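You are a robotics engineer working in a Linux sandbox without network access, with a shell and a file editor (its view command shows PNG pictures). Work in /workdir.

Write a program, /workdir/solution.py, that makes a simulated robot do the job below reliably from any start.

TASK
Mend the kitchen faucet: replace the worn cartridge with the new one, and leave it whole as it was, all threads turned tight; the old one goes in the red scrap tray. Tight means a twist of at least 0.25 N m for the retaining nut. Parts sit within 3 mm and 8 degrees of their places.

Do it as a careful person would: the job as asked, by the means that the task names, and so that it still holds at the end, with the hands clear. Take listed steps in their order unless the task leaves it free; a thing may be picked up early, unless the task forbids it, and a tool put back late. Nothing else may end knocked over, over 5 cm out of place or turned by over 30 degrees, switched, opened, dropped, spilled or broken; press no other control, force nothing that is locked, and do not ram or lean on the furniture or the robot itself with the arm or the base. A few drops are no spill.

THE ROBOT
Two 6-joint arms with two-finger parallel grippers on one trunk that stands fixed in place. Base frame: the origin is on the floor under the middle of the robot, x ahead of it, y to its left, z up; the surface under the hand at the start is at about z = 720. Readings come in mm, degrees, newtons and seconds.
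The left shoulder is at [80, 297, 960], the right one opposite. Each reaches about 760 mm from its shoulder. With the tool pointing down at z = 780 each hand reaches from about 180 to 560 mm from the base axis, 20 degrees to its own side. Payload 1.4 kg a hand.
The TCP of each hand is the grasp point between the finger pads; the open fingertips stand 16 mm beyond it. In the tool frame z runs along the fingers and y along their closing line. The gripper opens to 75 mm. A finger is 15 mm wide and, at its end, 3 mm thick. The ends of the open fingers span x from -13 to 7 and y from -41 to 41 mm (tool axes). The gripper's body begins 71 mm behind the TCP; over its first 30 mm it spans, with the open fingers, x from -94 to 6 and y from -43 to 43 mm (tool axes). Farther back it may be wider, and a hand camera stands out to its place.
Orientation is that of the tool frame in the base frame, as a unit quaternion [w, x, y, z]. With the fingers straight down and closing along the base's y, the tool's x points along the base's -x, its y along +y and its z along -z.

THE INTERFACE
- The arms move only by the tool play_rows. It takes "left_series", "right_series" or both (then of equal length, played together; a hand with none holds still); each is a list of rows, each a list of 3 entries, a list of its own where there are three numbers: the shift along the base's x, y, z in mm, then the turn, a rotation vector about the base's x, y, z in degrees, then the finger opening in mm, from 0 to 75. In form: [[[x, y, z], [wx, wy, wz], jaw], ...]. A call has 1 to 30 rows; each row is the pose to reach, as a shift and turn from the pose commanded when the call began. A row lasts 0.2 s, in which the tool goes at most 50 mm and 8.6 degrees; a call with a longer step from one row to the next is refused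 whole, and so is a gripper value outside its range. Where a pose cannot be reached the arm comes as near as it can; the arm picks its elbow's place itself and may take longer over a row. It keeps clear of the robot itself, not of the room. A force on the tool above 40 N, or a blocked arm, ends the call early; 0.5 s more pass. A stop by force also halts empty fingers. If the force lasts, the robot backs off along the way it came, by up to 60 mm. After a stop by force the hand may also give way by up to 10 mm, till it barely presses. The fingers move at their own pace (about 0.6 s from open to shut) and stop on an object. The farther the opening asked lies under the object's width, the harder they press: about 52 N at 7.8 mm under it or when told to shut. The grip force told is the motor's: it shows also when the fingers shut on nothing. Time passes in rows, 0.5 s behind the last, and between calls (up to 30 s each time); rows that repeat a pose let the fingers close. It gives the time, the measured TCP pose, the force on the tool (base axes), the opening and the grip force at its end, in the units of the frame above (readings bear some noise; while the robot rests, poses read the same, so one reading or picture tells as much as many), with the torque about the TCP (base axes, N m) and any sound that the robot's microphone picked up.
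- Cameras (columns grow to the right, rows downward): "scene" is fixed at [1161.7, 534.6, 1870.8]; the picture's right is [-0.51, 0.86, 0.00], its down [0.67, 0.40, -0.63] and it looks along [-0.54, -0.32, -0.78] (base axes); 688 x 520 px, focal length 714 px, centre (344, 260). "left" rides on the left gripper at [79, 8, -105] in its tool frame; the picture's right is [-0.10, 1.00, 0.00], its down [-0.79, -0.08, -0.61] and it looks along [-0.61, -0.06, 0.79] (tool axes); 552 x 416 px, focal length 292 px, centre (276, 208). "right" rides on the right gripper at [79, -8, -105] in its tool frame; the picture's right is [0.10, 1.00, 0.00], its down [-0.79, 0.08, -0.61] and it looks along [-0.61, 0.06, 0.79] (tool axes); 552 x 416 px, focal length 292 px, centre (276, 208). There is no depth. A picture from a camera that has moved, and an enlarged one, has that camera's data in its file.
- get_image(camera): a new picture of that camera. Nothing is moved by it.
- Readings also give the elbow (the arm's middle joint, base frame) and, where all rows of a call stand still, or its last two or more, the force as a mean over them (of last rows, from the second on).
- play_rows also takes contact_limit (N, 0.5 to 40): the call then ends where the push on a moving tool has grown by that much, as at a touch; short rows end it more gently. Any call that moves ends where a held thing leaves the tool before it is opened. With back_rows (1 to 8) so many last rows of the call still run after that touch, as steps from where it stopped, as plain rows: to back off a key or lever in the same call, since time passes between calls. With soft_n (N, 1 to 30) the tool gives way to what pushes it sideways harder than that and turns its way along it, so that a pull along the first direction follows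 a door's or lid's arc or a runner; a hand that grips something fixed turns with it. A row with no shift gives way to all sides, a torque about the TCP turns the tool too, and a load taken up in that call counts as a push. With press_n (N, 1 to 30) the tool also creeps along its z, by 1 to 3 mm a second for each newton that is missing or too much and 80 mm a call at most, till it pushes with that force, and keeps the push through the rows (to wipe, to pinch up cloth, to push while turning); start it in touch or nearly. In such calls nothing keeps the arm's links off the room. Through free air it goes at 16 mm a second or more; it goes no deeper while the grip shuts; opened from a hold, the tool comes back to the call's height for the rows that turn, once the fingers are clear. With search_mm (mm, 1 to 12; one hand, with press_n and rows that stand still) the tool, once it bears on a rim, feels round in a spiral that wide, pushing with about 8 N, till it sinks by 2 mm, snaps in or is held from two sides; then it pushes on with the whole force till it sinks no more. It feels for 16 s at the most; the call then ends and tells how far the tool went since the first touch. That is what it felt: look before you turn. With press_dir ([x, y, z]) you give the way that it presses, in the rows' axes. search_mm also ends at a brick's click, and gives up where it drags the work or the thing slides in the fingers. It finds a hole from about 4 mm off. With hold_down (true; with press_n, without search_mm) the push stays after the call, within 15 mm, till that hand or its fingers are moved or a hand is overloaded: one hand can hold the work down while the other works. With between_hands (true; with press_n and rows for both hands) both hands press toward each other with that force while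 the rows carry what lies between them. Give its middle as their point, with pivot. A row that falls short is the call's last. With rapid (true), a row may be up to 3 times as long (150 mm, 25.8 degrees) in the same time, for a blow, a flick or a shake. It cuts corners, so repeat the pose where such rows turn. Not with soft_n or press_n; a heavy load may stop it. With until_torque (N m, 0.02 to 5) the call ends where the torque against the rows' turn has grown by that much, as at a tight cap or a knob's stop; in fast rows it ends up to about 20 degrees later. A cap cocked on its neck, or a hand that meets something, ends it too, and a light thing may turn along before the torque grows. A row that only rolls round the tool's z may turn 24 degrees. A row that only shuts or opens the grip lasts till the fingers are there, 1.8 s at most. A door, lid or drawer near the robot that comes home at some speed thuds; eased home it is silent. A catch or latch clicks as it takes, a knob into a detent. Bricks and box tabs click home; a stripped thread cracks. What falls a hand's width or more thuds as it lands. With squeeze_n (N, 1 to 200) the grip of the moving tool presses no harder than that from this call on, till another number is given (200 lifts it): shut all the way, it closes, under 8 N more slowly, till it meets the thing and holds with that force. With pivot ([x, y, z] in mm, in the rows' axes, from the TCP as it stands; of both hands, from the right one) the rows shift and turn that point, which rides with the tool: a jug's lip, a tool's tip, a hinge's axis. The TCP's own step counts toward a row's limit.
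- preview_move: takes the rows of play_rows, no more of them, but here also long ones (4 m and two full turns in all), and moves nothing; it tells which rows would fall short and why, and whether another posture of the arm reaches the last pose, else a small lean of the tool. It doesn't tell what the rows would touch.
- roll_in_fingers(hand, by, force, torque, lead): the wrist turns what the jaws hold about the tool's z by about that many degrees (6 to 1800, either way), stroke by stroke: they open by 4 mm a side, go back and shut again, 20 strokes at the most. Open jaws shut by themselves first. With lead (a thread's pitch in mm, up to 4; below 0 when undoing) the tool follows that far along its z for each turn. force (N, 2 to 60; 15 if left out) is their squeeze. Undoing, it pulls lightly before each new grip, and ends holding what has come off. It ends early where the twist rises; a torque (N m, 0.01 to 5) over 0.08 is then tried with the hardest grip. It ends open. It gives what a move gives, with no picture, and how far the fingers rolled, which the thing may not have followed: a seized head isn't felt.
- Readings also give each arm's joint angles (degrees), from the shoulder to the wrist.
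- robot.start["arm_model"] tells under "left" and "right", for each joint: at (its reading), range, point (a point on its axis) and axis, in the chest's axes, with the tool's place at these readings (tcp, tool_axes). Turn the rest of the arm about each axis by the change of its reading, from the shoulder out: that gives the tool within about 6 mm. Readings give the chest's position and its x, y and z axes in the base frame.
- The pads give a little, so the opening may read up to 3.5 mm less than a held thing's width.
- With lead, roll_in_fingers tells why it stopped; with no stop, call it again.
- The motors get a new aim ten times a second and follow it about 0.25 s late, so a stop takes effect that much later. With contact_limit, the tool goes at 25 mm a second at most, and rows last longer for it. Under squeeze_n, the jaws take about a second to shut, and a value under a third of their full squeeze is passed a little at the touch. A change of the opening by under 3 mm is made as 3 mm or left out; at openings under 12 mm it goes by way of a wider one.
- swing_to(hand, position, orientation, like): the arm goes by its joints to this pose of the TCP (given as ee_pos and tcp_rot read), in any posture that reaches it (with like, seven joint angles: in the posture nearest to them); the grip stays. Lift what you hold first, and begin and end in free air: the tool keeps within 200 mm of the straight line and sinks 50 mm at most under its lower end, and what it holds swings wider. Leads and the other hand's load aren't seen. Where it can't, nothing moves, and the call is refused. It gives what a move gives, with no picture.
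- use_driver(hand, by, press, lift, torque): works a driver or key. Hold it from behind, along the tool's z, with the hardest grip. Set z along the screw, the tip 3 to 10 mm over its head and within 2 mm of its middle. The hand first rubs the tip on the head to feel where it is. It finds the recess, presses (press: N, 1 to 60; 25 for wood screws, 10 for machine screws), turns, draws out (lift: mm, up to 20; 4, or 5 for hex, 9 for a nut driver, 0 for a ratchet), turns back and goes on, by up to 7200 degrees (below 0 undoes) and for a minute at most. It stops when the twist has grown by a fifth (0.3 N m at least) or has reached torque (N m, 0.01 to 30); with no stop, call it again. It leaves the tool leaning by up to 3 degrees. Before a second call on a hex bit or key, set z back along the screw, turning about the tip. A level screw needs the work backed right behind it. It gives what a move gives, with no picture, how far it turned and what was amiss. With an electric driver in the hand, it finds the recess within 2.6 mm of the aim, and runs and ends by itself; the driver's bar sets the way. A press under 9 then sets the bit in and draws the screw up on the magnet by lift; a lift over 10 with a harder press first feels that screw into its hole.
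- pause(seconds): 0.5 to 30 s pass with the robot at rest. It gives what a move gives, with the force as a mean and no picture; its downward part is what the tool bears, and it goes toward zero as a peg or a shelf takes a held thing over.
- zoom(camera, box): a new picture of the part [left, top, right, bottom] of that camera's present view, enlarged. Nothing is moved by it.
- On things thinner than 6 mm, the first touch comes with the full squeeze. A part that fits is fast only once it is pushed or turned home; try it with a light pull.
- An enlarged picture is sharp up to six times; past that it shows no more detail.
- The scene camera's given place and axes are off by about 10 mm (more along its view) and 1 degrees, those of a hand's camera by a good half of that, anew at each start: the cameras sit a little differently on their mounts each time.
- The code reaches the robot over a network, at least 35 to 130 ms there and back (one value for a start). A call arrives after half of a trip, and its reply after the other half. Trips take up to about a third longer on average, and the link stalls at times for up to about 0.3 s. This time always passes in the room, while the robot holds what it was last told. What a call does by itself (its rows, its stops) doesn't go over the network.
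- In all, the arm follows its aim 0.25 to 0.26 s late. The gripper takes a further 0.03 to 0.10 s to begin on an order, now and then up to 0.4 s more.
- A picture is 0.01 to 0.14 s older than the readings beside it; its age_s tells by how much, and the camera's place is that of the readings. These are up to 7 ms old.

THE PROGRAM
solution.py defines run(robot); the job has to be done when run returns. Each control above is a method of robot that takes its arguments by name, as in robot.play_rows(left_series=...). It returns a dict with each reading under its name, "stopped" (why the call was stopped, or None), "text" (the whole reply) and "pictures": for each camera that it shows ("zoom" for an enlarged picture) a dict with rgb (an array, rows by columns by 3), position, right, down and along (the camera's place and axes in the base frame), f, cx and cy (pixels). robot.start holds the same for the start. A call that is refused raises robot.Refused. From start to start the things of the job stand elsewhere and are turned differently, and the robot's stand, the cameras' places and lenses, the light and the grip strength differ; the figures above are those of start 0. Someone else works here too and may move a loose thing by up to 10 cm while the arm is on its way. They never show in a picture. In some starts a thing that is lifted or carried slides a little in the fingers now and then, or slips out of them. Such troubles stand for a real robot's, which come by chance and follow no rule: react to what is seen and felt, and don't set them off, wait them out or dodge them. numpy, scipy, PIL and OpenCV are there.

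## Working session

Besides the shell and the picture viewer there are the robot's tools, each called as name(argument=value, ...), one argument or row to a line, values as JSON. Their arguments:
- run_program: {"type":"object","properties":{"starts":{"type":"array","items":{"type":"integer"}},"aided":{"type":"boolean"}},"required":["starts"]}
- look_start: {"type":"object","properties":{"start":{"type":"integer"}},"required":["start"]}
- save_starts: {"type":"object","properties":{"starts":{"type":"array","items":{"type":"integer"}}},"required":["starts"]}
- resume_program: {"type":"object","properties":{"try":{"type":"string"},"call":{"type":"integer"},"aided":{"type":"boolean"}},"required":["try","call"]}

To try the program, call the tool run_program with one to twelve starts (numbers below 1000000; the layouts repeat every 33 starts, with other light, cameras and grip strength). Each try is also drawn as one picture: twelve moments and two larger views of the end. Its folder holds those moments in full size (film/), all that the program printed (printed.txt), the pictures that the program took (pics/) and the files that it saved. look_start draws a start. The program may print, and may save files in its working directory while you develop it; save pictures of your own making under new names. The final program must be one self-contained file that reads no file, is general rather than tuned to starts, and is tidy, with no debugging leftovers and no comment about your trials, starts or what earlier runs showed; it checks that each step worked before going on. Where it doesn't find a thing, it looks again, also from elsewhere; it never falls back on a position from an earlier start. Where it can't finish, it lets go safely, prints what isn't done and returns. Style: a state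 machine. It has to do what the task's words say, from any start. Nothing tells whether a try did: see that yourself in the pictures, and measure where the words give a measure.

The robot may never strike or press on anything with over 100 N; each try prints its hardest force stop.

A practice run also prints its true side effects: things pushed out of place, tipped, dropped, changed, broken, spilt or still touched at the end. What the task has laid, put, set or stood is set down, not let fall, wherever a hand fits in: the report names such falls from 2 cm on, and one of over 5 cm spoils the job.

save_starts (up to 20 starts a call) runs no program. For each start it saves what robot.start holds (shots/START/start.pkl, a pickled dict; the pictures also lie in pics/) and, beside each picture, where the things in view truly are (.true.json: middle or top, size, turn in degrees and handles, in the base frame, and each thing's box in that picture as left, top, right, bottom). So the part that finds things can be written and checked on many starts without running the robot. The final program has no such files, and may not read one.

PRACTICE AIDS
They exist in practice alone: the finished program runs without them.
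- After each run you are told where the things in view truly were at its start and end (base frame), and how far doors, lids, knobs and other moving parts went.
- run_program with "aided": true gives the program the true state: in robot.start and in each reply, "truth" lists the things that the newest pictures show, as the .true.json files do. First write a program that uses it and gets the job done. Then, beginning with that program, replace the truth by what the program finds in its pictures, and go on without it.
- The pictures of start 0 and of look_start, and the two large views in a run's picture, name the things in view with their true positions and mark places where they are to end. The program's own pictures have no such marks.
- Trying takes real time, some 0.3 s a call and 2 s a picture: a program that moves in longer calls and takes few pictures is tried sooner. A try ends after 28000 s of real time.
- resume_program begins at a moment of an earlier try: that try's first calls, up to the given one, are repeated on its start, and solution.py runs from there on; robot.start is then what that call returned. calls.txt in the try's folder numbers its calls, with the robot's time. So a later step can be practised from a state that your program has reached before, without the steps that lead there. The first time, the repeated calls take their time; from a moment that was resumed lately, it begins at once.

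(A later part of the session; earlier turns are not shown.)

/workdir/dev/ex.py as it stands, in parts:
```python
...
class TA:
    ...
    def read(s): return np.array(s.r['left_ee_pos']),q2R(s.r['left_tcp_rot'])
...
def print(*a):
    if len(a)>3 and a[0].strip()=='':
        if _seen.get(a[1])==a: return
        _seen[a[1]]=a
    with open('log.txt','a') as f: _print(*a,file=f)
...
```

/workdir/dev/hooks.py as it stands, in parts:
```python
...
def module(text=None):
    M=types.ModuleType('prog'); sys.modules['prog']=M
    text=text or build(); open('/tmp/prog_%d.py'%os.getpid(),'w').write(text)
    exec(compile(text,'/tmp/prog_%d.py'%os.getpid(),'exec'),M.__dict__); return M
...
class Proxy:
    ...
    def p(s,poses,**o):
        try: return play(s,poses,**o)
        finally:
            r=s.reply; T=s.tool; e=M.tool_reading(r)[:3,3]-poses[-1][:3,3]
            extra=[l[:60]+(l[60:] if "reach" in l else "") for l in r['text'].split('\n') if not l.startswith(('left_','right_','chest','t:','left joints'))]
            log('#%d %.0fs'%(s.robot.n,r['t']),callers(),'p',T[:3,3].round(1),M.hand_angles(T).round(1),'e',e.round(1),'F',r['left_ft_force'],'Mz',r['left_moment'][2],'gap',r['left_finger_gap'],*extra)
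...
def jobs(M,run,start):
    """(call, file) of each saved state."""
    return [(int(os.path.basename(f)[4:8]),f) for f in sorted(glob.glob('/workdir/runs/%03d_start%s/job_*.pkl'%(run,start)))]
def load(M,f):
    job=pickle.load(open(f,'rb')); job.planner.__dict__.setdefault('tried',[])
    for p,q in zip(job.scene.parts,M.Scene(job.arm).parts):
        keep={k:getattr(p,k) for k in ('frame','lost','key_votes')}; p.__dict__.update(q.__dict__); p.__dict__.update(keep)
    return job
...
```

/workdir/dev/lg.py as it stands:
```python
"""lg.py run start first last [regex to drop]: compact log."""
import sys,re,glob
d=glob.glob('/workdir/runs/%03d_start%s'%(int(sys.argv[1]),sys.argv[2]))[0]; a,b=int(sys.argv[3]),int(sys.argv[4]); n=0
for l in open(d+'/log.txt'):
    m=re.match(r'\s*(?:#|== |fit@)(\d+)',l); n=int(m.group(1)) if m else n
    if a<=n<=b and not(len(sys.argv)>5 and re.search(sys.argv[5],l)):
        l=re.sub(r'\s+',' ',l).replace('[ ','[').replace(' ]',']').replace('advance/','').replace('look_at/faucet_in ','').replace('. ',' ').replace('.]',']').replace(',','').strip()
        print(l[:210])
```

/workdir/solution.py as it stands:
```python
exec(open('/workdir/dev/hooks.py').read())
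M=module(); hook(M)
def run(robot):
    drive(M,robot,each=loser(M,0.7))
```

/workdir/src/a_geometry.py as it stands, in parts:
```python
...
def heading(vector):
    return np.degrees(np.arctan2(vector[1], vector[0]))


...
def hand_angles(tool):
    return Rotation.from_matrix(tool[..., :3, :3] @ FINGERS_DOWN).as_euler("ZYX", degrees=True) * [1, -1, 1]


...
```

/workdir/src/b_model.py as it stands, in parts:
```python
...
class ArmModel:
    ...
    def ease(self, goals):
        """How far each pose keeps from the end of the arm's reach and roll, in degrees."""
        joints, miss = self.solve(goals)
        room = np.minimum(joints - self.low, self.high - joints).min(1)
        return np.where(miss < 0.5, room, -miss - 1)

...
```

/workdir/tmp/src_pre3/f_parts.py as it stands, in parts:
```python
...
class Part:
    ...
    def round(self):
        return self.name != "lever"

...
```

View /workdir/tmp/m.png

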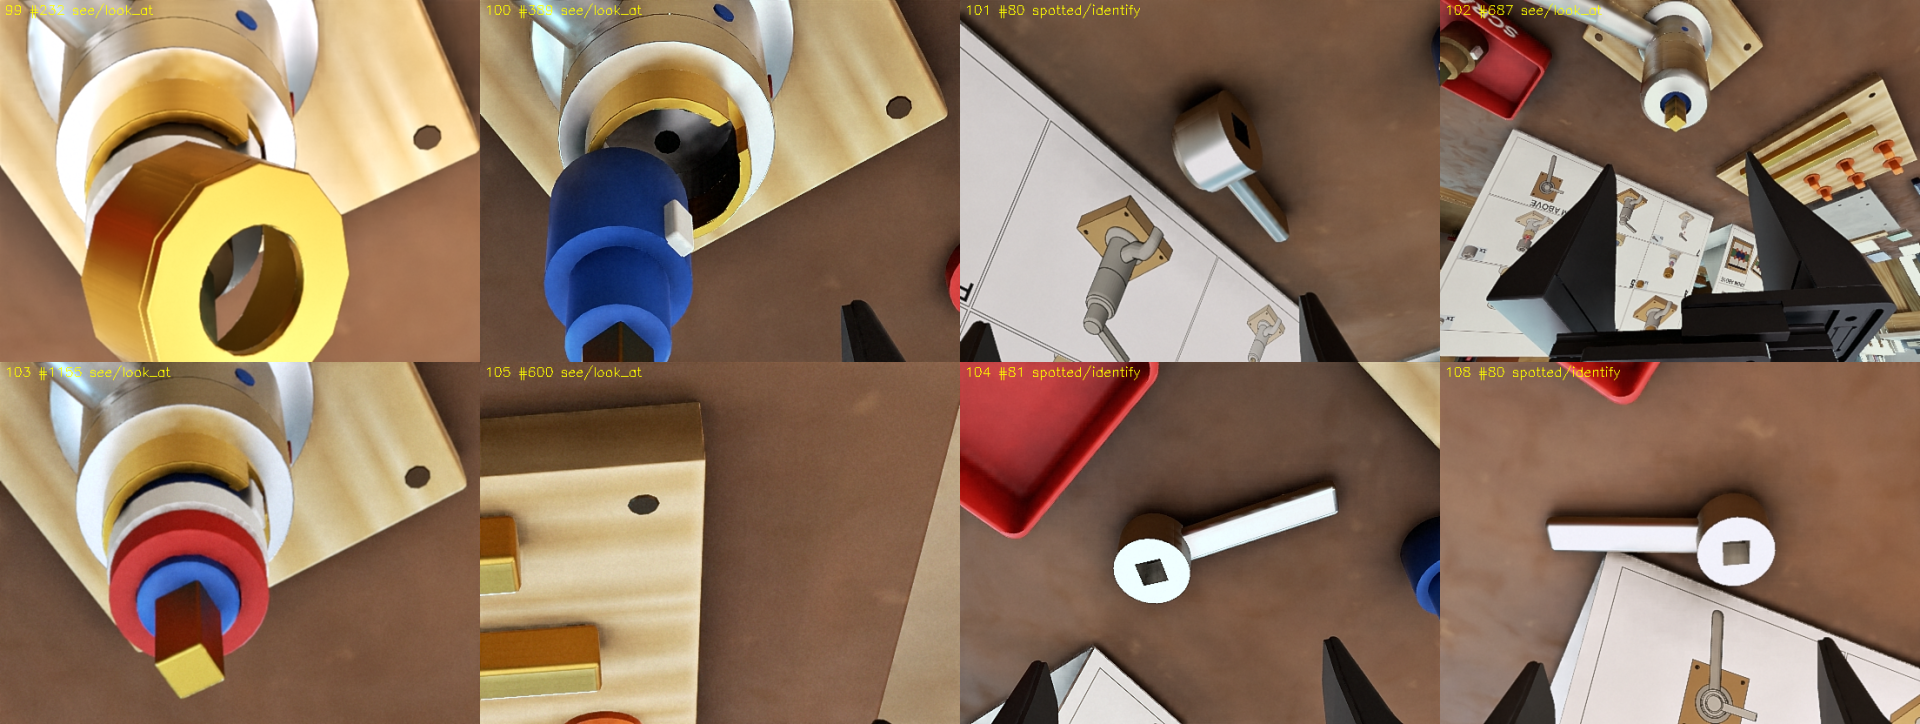

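```bash
cd /workdir && python dev/lg.py 42 102 145 157 'group' | cut -c1-170; python dev/lg.py 42 102 680 700 'group' | cut -c1-170; echo; python dev/lg.py 42 105 586 604 'group' | cut -c1-170; cat > tmp/p11.py <<'X'
exec(open('/workdir/dev/hooks.py').read())
M=module()
j=load(M,[f for k,f in jobs(M,42,102) if k==683][1]); S=j.scene; P=j.planner; p=S.lever; print(j.state,p.frame[:3,3],M.heading(p.frame[:3,0]),p.fallen,S.model.shoulder,S.model.front)
for q in S.parts: print(q.name,q.frame[:3,3],q.lost)
T=(p.frame@p.grasps); s=T.shape[:2]; T=T.reshape(-1,4,4)
print(M.hand_angles(T).reshape(*s,3)[:,4].round())
print(S.model.ease(T).reshape(s).round())
X
python tmp/p11.py
```

```text
#145 255s grip/rest p [-83.5 132 27] [-31 5.1 42.5] e [1.1 0.8 0.5] F [-0.8 0.0 -1.0] Mz 0.02 gap 29.4
#146 256s release/back_off p [-102.4 104.8 65] [-31.4 4.6 42.4] e [0.6 2 1] F [0.7 -0.1 0.0] Mz -0.04 gap 29.4
== 146 CHECK lever [cpu 72]
#147 260s find/overlook p [-182 140.1 204.3] [9.6 -0.1 0.8] e [1 4.6 0.7] F [1.0 -0.4 0.6] Mz 0.01 gap 29.4
#150 263s spotted/overlook p [-162.3 130.1 219.4] [8.1 -0.2 0.2] e [-1.2 1.6 0.6] F [-0.9 -0.6 0.2] Mz 0.02 gap 29.4
fit@154 spotted/identify [-144.32 117.6 5.21] [20.6 18.7 -0.7] score 0.67 n 245
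fit@154 spotted/identify [-144.16 117.37 4.95] [23.8 18.8 -0.3] score 0.78 n 245
fit@154 spotted/identify [-80.76 132.08 17.89] [-158.1 -7.1 89.6] score 0.31 n 207
fit@154 spotted/identify [-80.37 133.12 17.7] [-155 -7.2 89.8] score 0.31 n 208
fit@154 spotted/identify [-82.46 139.11 21.24] [-156.2 -12.2 101.5] score 0.28 n 168
fit@154 spotted/identify [-99.01 152.26 17.85] [-154.2 -7.2 -90] score 0.25 n 224
fit@154 spotted/identify [-96.48 153.87 17.86] [-154.4 -7.1 -89.7] score 0.28 n 224
fit@154 spotted/identify [-91.8 148.91 16.27] [-153.7 5.1 -81.4] score 0.24 n 159
fit@154 spotted/identify [-147.57 119.24 26.96] [20.8 -4 180] score 0.43 n 187
fit@154 spotted/identify [-147.58 119.2 27.06] [20.7 -4.1 180] score 0.44 n 187
fit@154 spotted/identify [-137.97 120.31 26.24] [19.6 18.5 178.4] score 0.68 n 205
fit@156 spotted/see [-144.19 117.52 4.84] [23.8 18.9 -0.1] score 0.80 n 245
fit@156 spotted/see [-143.69 117.46 3.2] [23.7 18.9 -0.1] score 0.80 n 245
fit@156 spotted/see [-144.67 117.6 6.52] [23.8 18.8 -0] score 0.79 n 245
== 156 NEXT_STEP lever [cpu 82]
== 156 TAKE dome [cpu 82]
#157 279s take p [-9.2 1.2 166.7] [-9.6 11.8 -0.1] e [-1.3 -0.1 2.6] F [-1.2 -0.6 0.2] Mz 0.02 gap 74.9
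#680 1182s grip/rest p [-1.2 0.8 101.4] [-39.6 16.8 -0.2] e [-0.5 0 -1.5] F [0.2 -0.1 1.1] Mz 0.04 gap 74.9
#681 1183s release/back_off p [-5.1 6.7 152.6] [-39.8 16.6 -0.2] e [2.3 -0.1 -5.9] F [-0.4 -0.7 -0.9] Mz -0.01 gap 74.9
== 681 CHECK dome [cpu 185]
fit@683 find/see [0.12 -0.1 72.84] [90.6 0.3 -0.4] score 0.79 n 199
== 683 NEXT_STEP dome [cpu 186]
== 683 TAKE lever [cpu 186]
!! TROUBLE Trouble('the hand cannot get at the lever')
== 683 RECOVER lever [cpu 187]
#684 1187s grip/rest p [-6 6.9 151.5] [-40.2 17.1 -0.3] e [2.5 0 -5.5] F [0.9 -0.3 -0.5] Mz 0.02 gap 74.9
#685 1189s recover/back_off p [-13.9 14.7 205.6] [-40.2 17.1 -0.2] e [1.2 1.5 -7.1] F [0.1 -0.6 -0.8] Mz 0.02 gap 74.9
== 685 CHECK lever [cpu 187]
fit@687 find/see [-144.19 117.52 4.84] [23.8 18.9 -0.1] score 0.00 n 0
fit@687 find/see [-144.19 117.52 0.84] [23.8 18.9 -0.1] score 0.00 n 0
fit@687 find/see [-144.19 117.52 8.84] [23.8 18.9 -0.1] score 0.00 n 0
#688 1193s find/overlook p [-183.4 117.8 199.4] [6.3 0.5 0] e [2.9 0.1 -4.2] F [1.4 -0.2 -0.7] Mz -0.01 gap 74.9
fit@692 find/see [-143.51 119.3 4.74] [24.2 18.9 -0] score 0.79 n 238
fit@692 find/see [-143.03 119.29 3.54] [24.2 19 -0] score 0.80 n 239
fit@692 find/see [-144.07 119.34 6.1] [24.2 18.9 0.1] score 0.79 n 238
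== 692 TAKE lever [cpu 188]
!! TROUBLE Trouble('the hand cannot get at the lever')
== 692 RECOVER lever [cpu 189]
#693 1198s grip/rest p [-183.6 117.8 199.5] [6.3 0.4 0] e [1.5 0.1 -2.5] F [1.3 -0.2 0.2] Mz -0.01 gap 74.9
== 693 CHECK lever [cpu 189]
fit@695 find/see [-143.56 119.28 4.82] [24.2 18.9 0] score 0.79 n 238
fit@695 find/see [-142.9 119.24 3.12] [24.1 19.1 -0] score 0.79 n 239
fit@695 find/see [-144.14 119.33 6.24] [24.2 18.9 0.1] score 0.79 n 238
== 695 TAKE lever [cpu 190]
!! TROUBLE Trouble('the hand cannot get at the lever')
== 695 RECOVER lever [cpu 190]
#696 1202s grip/rest p [-183.6 117.8 199.6] [6.3 0.4 0] e [1.5 0.1 -2.4] F [0.8 -0.4 -0.3] Mz 0.0 gap 74.9
== 696 CHECK lever [cpu 190]
fit@698 find/see [-143.58 119.24 4.86] [24.1 18.9 0] score 0.79 n 238
fit@698 find/see [-142.98 119.21 3.41] [24.1 18.9 0] score 0.80 n 238
fit@698 find/see [-144.07 119.29 6.08] [24.2 18.9 0.1] score 0.78 n 238
== 698 TAKE lever [cpu 191]
!! TROUBLE Trouble('the hand cannot get at the lever')
== 698 RECOVER lever [cpu 192]
#699 1206s grip/rest p [-183.7 117.8 199.6] [6.3 0.5 0] e [1.4 0.1 -2.4] F [0.4 0.2 0.0] Mz 0.0 gap 74.9
== 699 CHECK lever [cpu 192]

#586 1037s lift p [-0.8 0.4 170.7] [-9.9 12.1 -0.4] e [0.6 0.2 -2.6] F [0.4 1.0 -1.1] Mz -0.02 gap 37.1
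fit@588 lift/see_held [0.04 -0.21 149.13] [89.9 0.5 0.3] score 0.79 n 158
== 588 PUT_ASIDE nylon ring [cpu 317]
!! DROP nylon ring [-20 -89 154]
!! TROUBLE Slipped('let go for practice')
== 589 RECOVER nylon ring [cpu 318]
#590 1042s grip/rest p [-20.8 -87.6 173.9] [-21.9 11.9 -0.5] e [0.1 0.7 0] F [0.0 0.4 -0.5] Mz 0.01 gap 59.3
== 590 CHECK nylon ring [cpu 318]
#591 1044s find/overlook p [-53.8 -70.3 197.2] [-21.5 0.2 -0.2] e [0.1 0.4 0.1] F [-2.5 1.4 -1.1] Mz -0.01 gap 59.3
#594 1048s spotted/overlook p [40.4 103.4 196.4] [0.7 29.3 0.7] e [-2.5 2.7 -1.1] F [1.0 -0.2 -0.5] Mz -0.02 gap 59.3
fit@598 spotted/identify [237.41 121.94 -0.42] [78.1 0.1 -0] score 0.11 n 191
fit@598 spotted/identify [238.48 119.24 -0.19] [75.1 0.1 -0] score 0.15 n 190
fit@598 spotted/identify [240.59 117.86 1.51] [74.2 -5.3 19.6] score 0.25 n 177
fit@598 spotted/identify [251.66 143.99 19.89] [-92.4 -89.9 -177.3] score 0.31 n 137
fit@598 spotted/identify [248.91 143.59 19.23] [-88.2 -89.7 179.3] score 0.33 n 137
fit@598 spotted/identify [246.22 144.41 17.44] [-45.5 -81 135.9] score 0.75 n 137
fit@600 spotted/see [258.07 144.02 19.91] [-45.7 -81 136.1] score 0.74 n 137
fit@600 spotted/see [256.41 144.52 15.54] [-45.7 -81 136.1] score 0.75 n 137
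fit@600 spotted/see [249.19 143.74 22.37] [-45.7 -81 136.1] score 0.74 n 137
== 600 TAKE nylon ring [cpu 322]
!! TROUBLE Trouble('the hand cannot get at the nylon ring')
== 600 RECOVER nylon ring [cpu 323]
#601 1058s grip/rest p [40.3 103.4 196.6] [0.7 29.5 0.6] e [-1.6 1.6 -0.4] F [-0.1 0.7 1.1] Mz 0.01 gap 59.3
== 601 CHECK nylon ring [cpu 323]
fit@603 find/see [247.15 144.25 17.57] [-45.5 -81 135.9] score 0.74 n 137
fit@603 find/see [259.91 144.37 16.48] [-45.7 -81 136.1] score 0.75 n 137
fit@603 find/see [250.88 143.73 22.14] [-45.6 -81 136] score 0.74 n 137
== 603 TAKE nylon ring [cpu 324]
!! TROUBLE Trouble('the hand cannot get at the nylon ring')
== 603 RECOVER nylon ring [cpu 325]
#604 1062s grip/rest p [40.3 103.4 196.7] [0.7 29.5 0.6] e [-1.6 1.6 -0.3] F [0.3 0.2 0.1] Mz -0.01 gap 59.3
== 604 CHECK nylon ring [cpu 325]
State.TAKE [-144.19  117.52    4.84] 23.80787409259917 False [-465.03   80.86  198.78] -359.92968232084615
lever [-144.19  117.52    4.84] False
dome [ 0.04 -0.01 73.  ] False
limit ring [  0.38  -0.09 105.83] False
nut [-0.26  0.28 80.46] False
nylon ring [ 0.41 -0.52 95.02] False
worn cartridge [-151.98 -147.74    5.37] False
new cartridge [-0.45 -0.13 59.51] False
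scrap tray [-150.42 -154.36   -2.34] False
[[ 164.   31.   13.]
 [ 169.   32.   11.]
 [ 175.   33.    9.]
 [-179.   34.    8.]
 [-174.   34.    6.]
 [-168.   35.    4.]
 [-162.   35.    2.]
 [-156.   35.    0.]
 [-150.   35.   -2.]
 [-145.   35.   -4.]
 [-139.   34.   -6.]
 [-133.   34.   -8.]
 [-127.   33.   -9.]
 [-122.   32.  -11.]
 [-116.   31.  -12.]]
[[ -69.  -71.  -73.  -75.  -77.  -79.  -81.  -83.  -85.  -88.  -91.  -94.  -97. -101. -105. -109.]
 [ -78.  -80.  -82.  -84.  -86.  -87.  -89.  -91.  -93.  -96.  -98. -102. -105. -108. -112. -116.]
 [ -87.  -89.  -91.  -92.  -94.  -96.  -97.  -99. -101. -104. -106. -109. -112. -116. -120. -123.]
 [ -96.  -98.  -99. -101. -103. -104. -105. -107. -109. -111. -114. -117. -120. -123. -127. -130.]
 [-112. -114. -117. -119. -121. -124. -126. -128. -130. -132. -135. -137. -140. -143. -146. -150.]
 [-103. -105. -108. -110. -113. -115. -118. -120. -122. -125. -127. -130. -133. -136. -139. -143.]
 [ -94.  -96.  -99. -102. -104. -107. -109. -112. -114. -117. -120. -123. -125. -129. -132. -136.]
 [ -84.  -87.  -90.  -93.  -95.  -98. -101. -104. -106. -109. -112. -115. -118. -121. -125. -128.]
 [ -75.  -78.  -81.  -84.  -87.  -90.  -93.  -95.  -98. -101. -104. -107. -110. -114. -117. -121.]
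 [ -66.  -69.  -72.  -75.  -78.  -81.  -84.  -87.  -90.  -93.  -96.  -99. -103. -106. -110. -113.]
 [ -57.  -60.  -63.  -66.  -69.  -72.  -75.  -79.  -82.  -85.  -88.  -91.  -95.  -98. -102. -106.]
 [ -48.  -51.  -54.  -57.  -60.  -63.  -67.  -70.  -73.  -77.  -80.  -83.  -87.  -91.  -94.  -98.]
 [ -38.  -41.  -45.  -48.  -51.  -55.  -58.  -62.  -65.  -68.  -72.  -75.  -79.  -83.  -86.  -90.]
 [ -29.  -32.  -36.  -39.  -42.  -46.  -49.  -53.  -56.  -60.  -64.  -67.  -71.  -75.  -79.  -83.]
 [ -20.  -23.  -26.  -30.  -33.  -37.  -41.  -44.  -48.  -52.  -55.  -59.  -63.  -67.  -71.  -75.]]
```

```bash
cd /workdir; wc -l src/*.py; cat dev/final.sh; cat dev/sol.sh; ls; ls tries 2>/dev/null | tail -5
```

```text
  144 src/a_geometry.py
  161 src/b_model.py
  138 src/c_arm.py
  186 src/d_view.py
  166 src/e_track.py
  184 src/f_parts.py
  401 src/g_scene.py
  188 src/h_plan.py
  328 src/i_job.py
 1896 total
#!/bin/bash
cd /workdir; cat src/*.py > solution.py; python -c "import ast;ast.parse(open('solution.py').read())"; wc solution.py
#!/bin/bash
# sol.sh 'drive args'
cat > /workdir/solution.py <<X
exec(open('/workdir/dev/hooks.py').read())
M=module(); hook(M)
def run(robot):
    drive(M,robot,$1)
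X
cd /workdir; python -c "
exec(open('/workdir/dev/hooks.py').read()); M=module()"
dev
pics
runs
shots
solution.py
src
start0
tmp
```

```bash
cd /workdir; cat src/i_job.py
```

```text
# ---------------------------------------------------------------- the job

class State(Enum):
    (PARK_RIGHT_ARM, CALIBRATE, SURVEY, NEXT_STEP, TAKE, UNSCREW, LIFT, PUT_ASIDE, SCRAP, MOUNT, PUSH_HOME,
     SNAP_ON, SCREW_ON, TIGHTEN, RELEASE, CHECK, RECOVER, FINISH, GIVE_UP, END) = range(20)


class Job:
    """The state machine. Each state has a method of its name, which returns the next state."""

    TRIES = 9
    TIGHT = 0.45
    TASKS = {State.PUT_ASIDE: "take the {} off", State.SCRAP: "put the {} in the scrap tray",
             State.MOUNT: "mount the {}"}

    def __init__(self, robot):
        self.robot, self.mishaps = robot, (Trouble, ValueError, robot.Refused)
        self.arm = Arm(robot)
        self.scene = scene = Scene(self.arm)
        self.planner = Planner(scene)
        covers = scene.parts[:5]
        self.steps = ([(part, State.PUT_ASIDE) for part in covers] + [(scene.worn, State.SCRAP)]
                      + [(part, State.MOUNT) for part in [scene.new] + covers[::-1]])
        self.state, self.part, self.purpose, self.goal = State.PARK_RIGHT_ARM, None, None, None
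        self.failed, self.troubles = None, []
        self.take_anew = self.fast = False

    def run(self):
        while self.state is not State.END:
            self.advance()

    def advance(self):
        try:
            self.state = getattr(self, self.state.name.lower())()
        except self.mishaps as trouble:
            self.troubles.append(trouble)
            if self.scene.held:
                self.scene.held.frame = self.scene.held_frame
                if isinstance(trouble, Slipped):
                    self.scene.held.lost, self.scene.held = True, None
            if self.state is not State.RECOVER:
                self.failed = self.state
            spent = sum(getattr(trouble, "weight", 1) for trouble in self.troubles)
            self.state = State.RECOVER if spent <= self.TRIES else State.GIVE_UP

    # ---- getting ready

    def park_right_arm(self):
        """Takes the right hand up, over the leaflet and to the side."""
        here = tool_reading(self.arm.reply, "right")
        raised = hand_pose([*here[:2, 3], 1055], 0, 25)
        poses = between(here, raised, 20, 7) + [raised] + between(raised, hand_pose([240, -400, 1055], -35, 25), 35, 7)
        rows = as_rows(here, poses, WIDE_OPEN)
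        self.arm.reply = self.robot.play_rows(right_series=rows)
        if self.arm.reply["right_ee_pos"][1] > -330:
            raise Trouble("the right arm does not get out of the way")
        return State.CALIBRATE

    def calibrate(self):
        self.scene.calibrate()
        return State.SURVEY

    def survey(self):
        self.scene.survey()
        return State.NEXT_STEP

    def next_step(self):
        self.troubles, self.planner.tried = [], []
        if not self.steps:
            return State.FINISH
        self.part, self.purpose = self.steps[0]
        if self.purpose is State.SCRAP:
            self.scene.overlook(self.scene.tray.frame[:3, 3])
            self.scene.find(self.scene.tray, by_colour=True)
        return State.TAKE

    # ---- picking up

    def take(self):
        arm, scene, part = self.arm, self.scene, self.part
        self.fast, self.take_anew = False, part.fallen
        if len(self.planner.tried) > self.TRIES:
            raise Trouble(f"the {part.name} does not stay where it belongs")
        goal = {State.MOUNT: part.seat, State.SCRAP: scene.tray.frame}.get(self.purpose)
        grasp, width, opening = self.planner.grasp(part, goal)
        arm.opening, tool = opening, part.frame @ grasp
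        scene.travel(stand_off(tool))
        for near in (False, True):
            before = part.frame
            if not scene.see(part, 0.38 if near else 0.48):
                raise Trouble(f"the {part.name} is not where it was")
            change = turn_vector(part.frame[:3, :3] @ before[:3, :3].T)
            if part.fallen:
                shift = apply(part.frame, part.middle * UP) - apply(before, part.middle * UP)
                tool = part.turned(shifted(before, shift), change * UP) @ grasp
            elif norm(change) < 20:
                tool = part.frame @ grasp
            else:
                arm.move(stand_off(tool))
                return State.TAKE
            if not near and not arm.move(stand_off(tool), tool @ pose(-3 * UP), step=10, contact_limit=12):
                raise Trouble(f"the fingers met something on their way to the {part.name}")
            grasp = inv(part.frame) @ tool
        for rise in (0, 1.5, 3):
            arm.settle(shifted(tool, rise * UP), 1.2, tries=4)
            if scene.grip(part, width):
                return State.UNSCREW if part is scene.nut and part.on_faucet else State.LIFT
            if arm.gap < width:
                break
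            arm.grip(opening)
        raise Trouble(f"the fingers have not got the {part.name}")

    def unscrew(self):
        arm = self.arm
        sweep = self.planner.sweep(self.part)
        for _ in range(60 // (len(sweep) - 1)):
            self.regrip(sweep[0])
            arm.move(*sweep[1:], twist=7.9)
            level = arm.tool[2, 3]
            arm.nudge(7 * UP, step=2)
            if arm.tool[2, 3] > level + 3.2:
                return State.LIFT
        raise Trouble("the nut does not come off")

    def regrip(self, tool):
        """Lets go of the nut, goes round it to a new pose and takes it again."""
        arm, scene, nut = self.arm, self.scene, self.part
        scene.let_go()
        arm.move(tool)
        arm.settle(tool, 2.0, tries=2)
        nut.frame = upright(nut.seat[:3, 3] + 3 * UP, hand_angles(arm.tool)[0])
        if not scene.grip(nut, nut.width):
            raise Trouble("the fingers have not got the nut")

    def lift(self):
        arm, scene, part = self.arm, self.scene, self.part
        rise = (part.clear if part.on_faucet else 30) - part.lowest(arm.aim @ inv(scene.grasp))
        if rise > 0 and not arm.nudge(rise * UP, step=4 if part.on_faucet else 8):
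            raise Trouble(f"the {part.name} does not come off")
        scene.see_held()
        return State.PUT_ASIDE if self.take_anew else self.purpose

    # ---- putting down

    def set_down(self, goal):
        arm, scene = self.arm, self.scene
        measured = scene.see_held()
        arm.move(shifted(goal, 12 * UP) @ scene.grasp, step=8, contact_limit=12)
        arm.press([goal @ scene.grasp] * 12, 2)
        if measured and (arm.tool - goal @ scene.grasp)[2, 3] > 10:
            raise Trouble(f"something is under the {scene.held.name}")
        return State.RELEASE

    def put_aside(self):
        _, goal = self.planner.parking(self.part, self.scene.grasp, self.arm.gap)
        if goal is None:
            raise Trouble(f"there is no place to put the {self.part.name}")
        self.scene.travel(shifted(goal, 45 * UP) @ self.scene.grasp)
        self.scene.check_free(goal)
        return self.set_down(goal)

    def scrap(self):
        scene, tray = self.scene, self.scene.tray
        goal = self.planner.turned(pose([*tray.frame[:2, 3], TRAY_FLOOR]))
        if goal is None:
            return State.PUT_ASIDE
        scene.travel(shifted(goal, 55 * UP) @ scene.grasp)
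        if not scene.see(tray):
            scene.find(tray, by_colour=True)
            raise Trouble("the scrap tray is not where it was")
        goal[:2, 3] = tray.frame[:2, 3]
        self.arm.move(shifted(goal, 50 * UP) @ scene.grasp)
        self.fast = True
        return self.set_down(goal)

    # ---- mounting

    def mount(self):
        """Starts the part in its close fit: aslant, so that it finds the middle by itself."""
        arm, scene, part = self.arm, self.scene, self.part
        self.goal, arm.snapped = self.planner.turned(part.seat), False
        if self.goal is None:
            return State.PUT_ASIDE
        scene.travel(self.tool_at(part.clear))
        if not scene.see_held():
            raise Trouble(f"the {part.name} cannot be made out in the fingers")
        arm.settle(self.tool_at(part.clear - 3), 1.5)
        way = along(hand_angles(arm.tool)[0]) * (-1 if part is scene.new else 1)
        bias = np.zeros(3)
        for _ in range(5):
            arm.move(self.tool_at(part.entry + 5, -2.5 * way, 6), step=5, contact_limit=8)
            scene.see_held()
            arm.settle(self.tool_at(part.entry + 5, -2.5 * way, 6), 1.5, tries=2)
            slides = np.interp(range(30), [5, 12, 20, 23], [-2.5, 2.5, 2.5, 0])
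            slants = np.interp(range(30), [12, 20], [6, 0])
            arm.press([self.tool_at(part.entry, slide * way + bias * min(row / 10, 1), slant)
                       for row, (slide, slant) in enumerate(zip(slides, slants))], 3)
            scene.see_held()
            if part.frame[2, 3] < part.entry - 2.5:
                return State.PUSH_HOME
            bias = np.clip(bias - 0.8 * part.frame[:3, 3], -5, 5) * [1, 1, 0]
            arm.move(self.tool_at(part.entry + 9))
        raise Trouble(f"the {part.name} does not go on")

    def tool_at(self, height, aside=0.0, slant=0.0, twist=0.0):
        """The tool's pose when the held part is so high over the faucet, and so far off."""
        lean = turn(slant * along(hand_angles(self.goal @ self.scene.grasp)[0] - 90))
        return pose(aside + height * UP, lean @ turn(twist * UP) @ self.goal[:3, :3]) @ self.scene.grasp

    def push_home(self):
        """Works the part down with a wiggle, wider and firmer each time."""
        arm, scene, part = self.arm, self.scene, self.part
        home = part.seat[2, 3] + (8.5 if part is scene.nut else 0)
        for force, twist in ((3, 4), (3, 8), (4, 12), (6, 6), (9, 6), (12, 4), (None, None)):
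            if part.frame[2, 3] < home + 1.6:
                self.fast = part not in (scene.nut, scene.dome)
                return {scene.nut: State.SCREW_ON, scene.dome: State.SNAP_ON}.get(part, State.RELEASE)
            if force:
                sizes = np.interp(range(30), [2, 8, 20, 25], [0, 1, 1, 0])
                twists = (twist if part is scene.new else 4) * np.sin(np.arange(30) / 3)
                arm.press([self.tool_at(part.frame[2, 3], 1.8 * size * along(40.0 * row), 0, size * twists[row])
                           for row, size in enumerate(sizes)], force)
                scene.see_held()
        part.key_votes[0] -= 0.5
        raise Trouble(f"the {part.name} does not go home")

    def snap_on(self):
        for force in (8, 14, 20, 26, 30):
            if not self.arm.snapped:
                self.arm.press([self.tool_at(self.part.seat[2, 3])] * 12, force)
        if not self.arm.snapped:
            raise Trouble("the dome does not snap home")
        self.fast = True
        return State.RELEASE

    def screw_on(self):
        sweep = self.planner.sweep(self.part)[::-1]
        for _ in range(60 // (len(sweep) - 1)):
            self.regrip(sweep[0])
            if not self.arm.move(*shifted(sweep[1:], -2.5 * UP), twist=4.4, until_torque=0.25):
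                return State.TIGHTEN
        raise Trouble("the nut does not come down")

    def tighten(self):
        """Twists the nut in small steps, till the hand at rest bears well over the twist that is asked."""
        arm = self.arm
        self.part.frame = self.scene.held_frame
        self.regrip(self.planner.sweep(self.part)[-1])
        slack, start = np.clip(arm.twist, 0, 0.1), arm.aim
        for angle in np.arange(2, 30, 2):
            arm.follow([pose(rotation=turn(-angle * UP)) @ start] * 5)
            if arm.twist - slack > self.TIGHT:
                self.fast = True
                return State.RELEASE
        raise Trouble("the nut is not yet tight")

    # ---- ending a step

    def release(self):
        scene, part = self.scene, self.part
        scene.let_go()
        if not part.on_faucet:
            top = part.frame[:3, :3] @ part.rests[0][0]
            part.frame, part.lost = part.turned(part.frame, np.degrees(np.cross(top, UP))), top[2] < 0.99
        scene.back_off()
        return State.CHECK

    def check(self):
        """Looks where the part is, and whether that ends the step."""
        scene, part = self.scene, self.part
        scene.find(part)
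        if self.purpose is State.MOUNT:
            done = self.fast and part.seated
        elif self.purpose is State.SCRAP:
            done = (self.fast or self.troubles[2:]) and scene.in_tray(apply(part.frame, part.middle), -15)
        else:
            done = not part.fallen and part.lowest(part.frame) < 10 and not scene.in_tray(part.frame[:3, 3])
        if not done:
            return State.TAKE
        self.steps.pop(0)
        return State.NEXT_STEP

    def recover(self):
        """Chooses where to take the work up again after a trouble."""
        if self.failed in (State.PARK_RIGHT_ARM, State.CALIBRATE, State.SURVEY, State.NEXT_STEP, State.FINISH):
            return self.failed
        if not self.scene.held:
            self.arm.grip(max(self.arm.opening, opening_for(self.part.width)))
            self.scene.back_off()
            return State.CHECK
        if self.failed is State.TIGHTEN:
            return State.SCREW_ON
        if self.failed in (State.UNSCREW, State.SCREW_ON, State.RELEASE):
            return State.RELEASE
        self.take_anew |= self.failed in (State.MOUNT, State.PUSH_HOME, State.SNAP_ON)
        return State.LIFT

    # ---- ending the job

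    def finish(self):
        self.scene.overlook(60 * UP)
        print("The faucet is mended, and the worn cartridge is in the scrap tray.")
        return State.END

    def lower(self):
        self.arm.nudge(-UP * max(self.part.lowest(self.scene.held_frame), 0), step=5, contact_limit=6)

    def give_up(self):
        """Sets down what is held, takes the hand away and tells what is left."""
        arm, scene = self.arm, self.scene
        for attempt in (self.put_aside, self.put_aside, self.put_aside, self.lower):
            with suppress(*self.mishaps):
                if arm.holding:
                    if not scene.held.on_faucet or scene.held_frame[2, 3] > scene.held.clear - 5:
                        attempt()
                    scene.let_go()
        with suppress(*self.mishaps):
            arm.grip(opening_for(arm.gap))
            scene.back_off()
            arm.nudge(UP * max(230 - arm.tool[2, 3], 0))
        print(f"Stopped, because {self.troubles[-1]}. Not done:")
        for part, purpose in self.steps:
            print("-", self.TASKS[purpose].format(part.name))
        return State.END


def run(robot):
    Job(robot).run()
```

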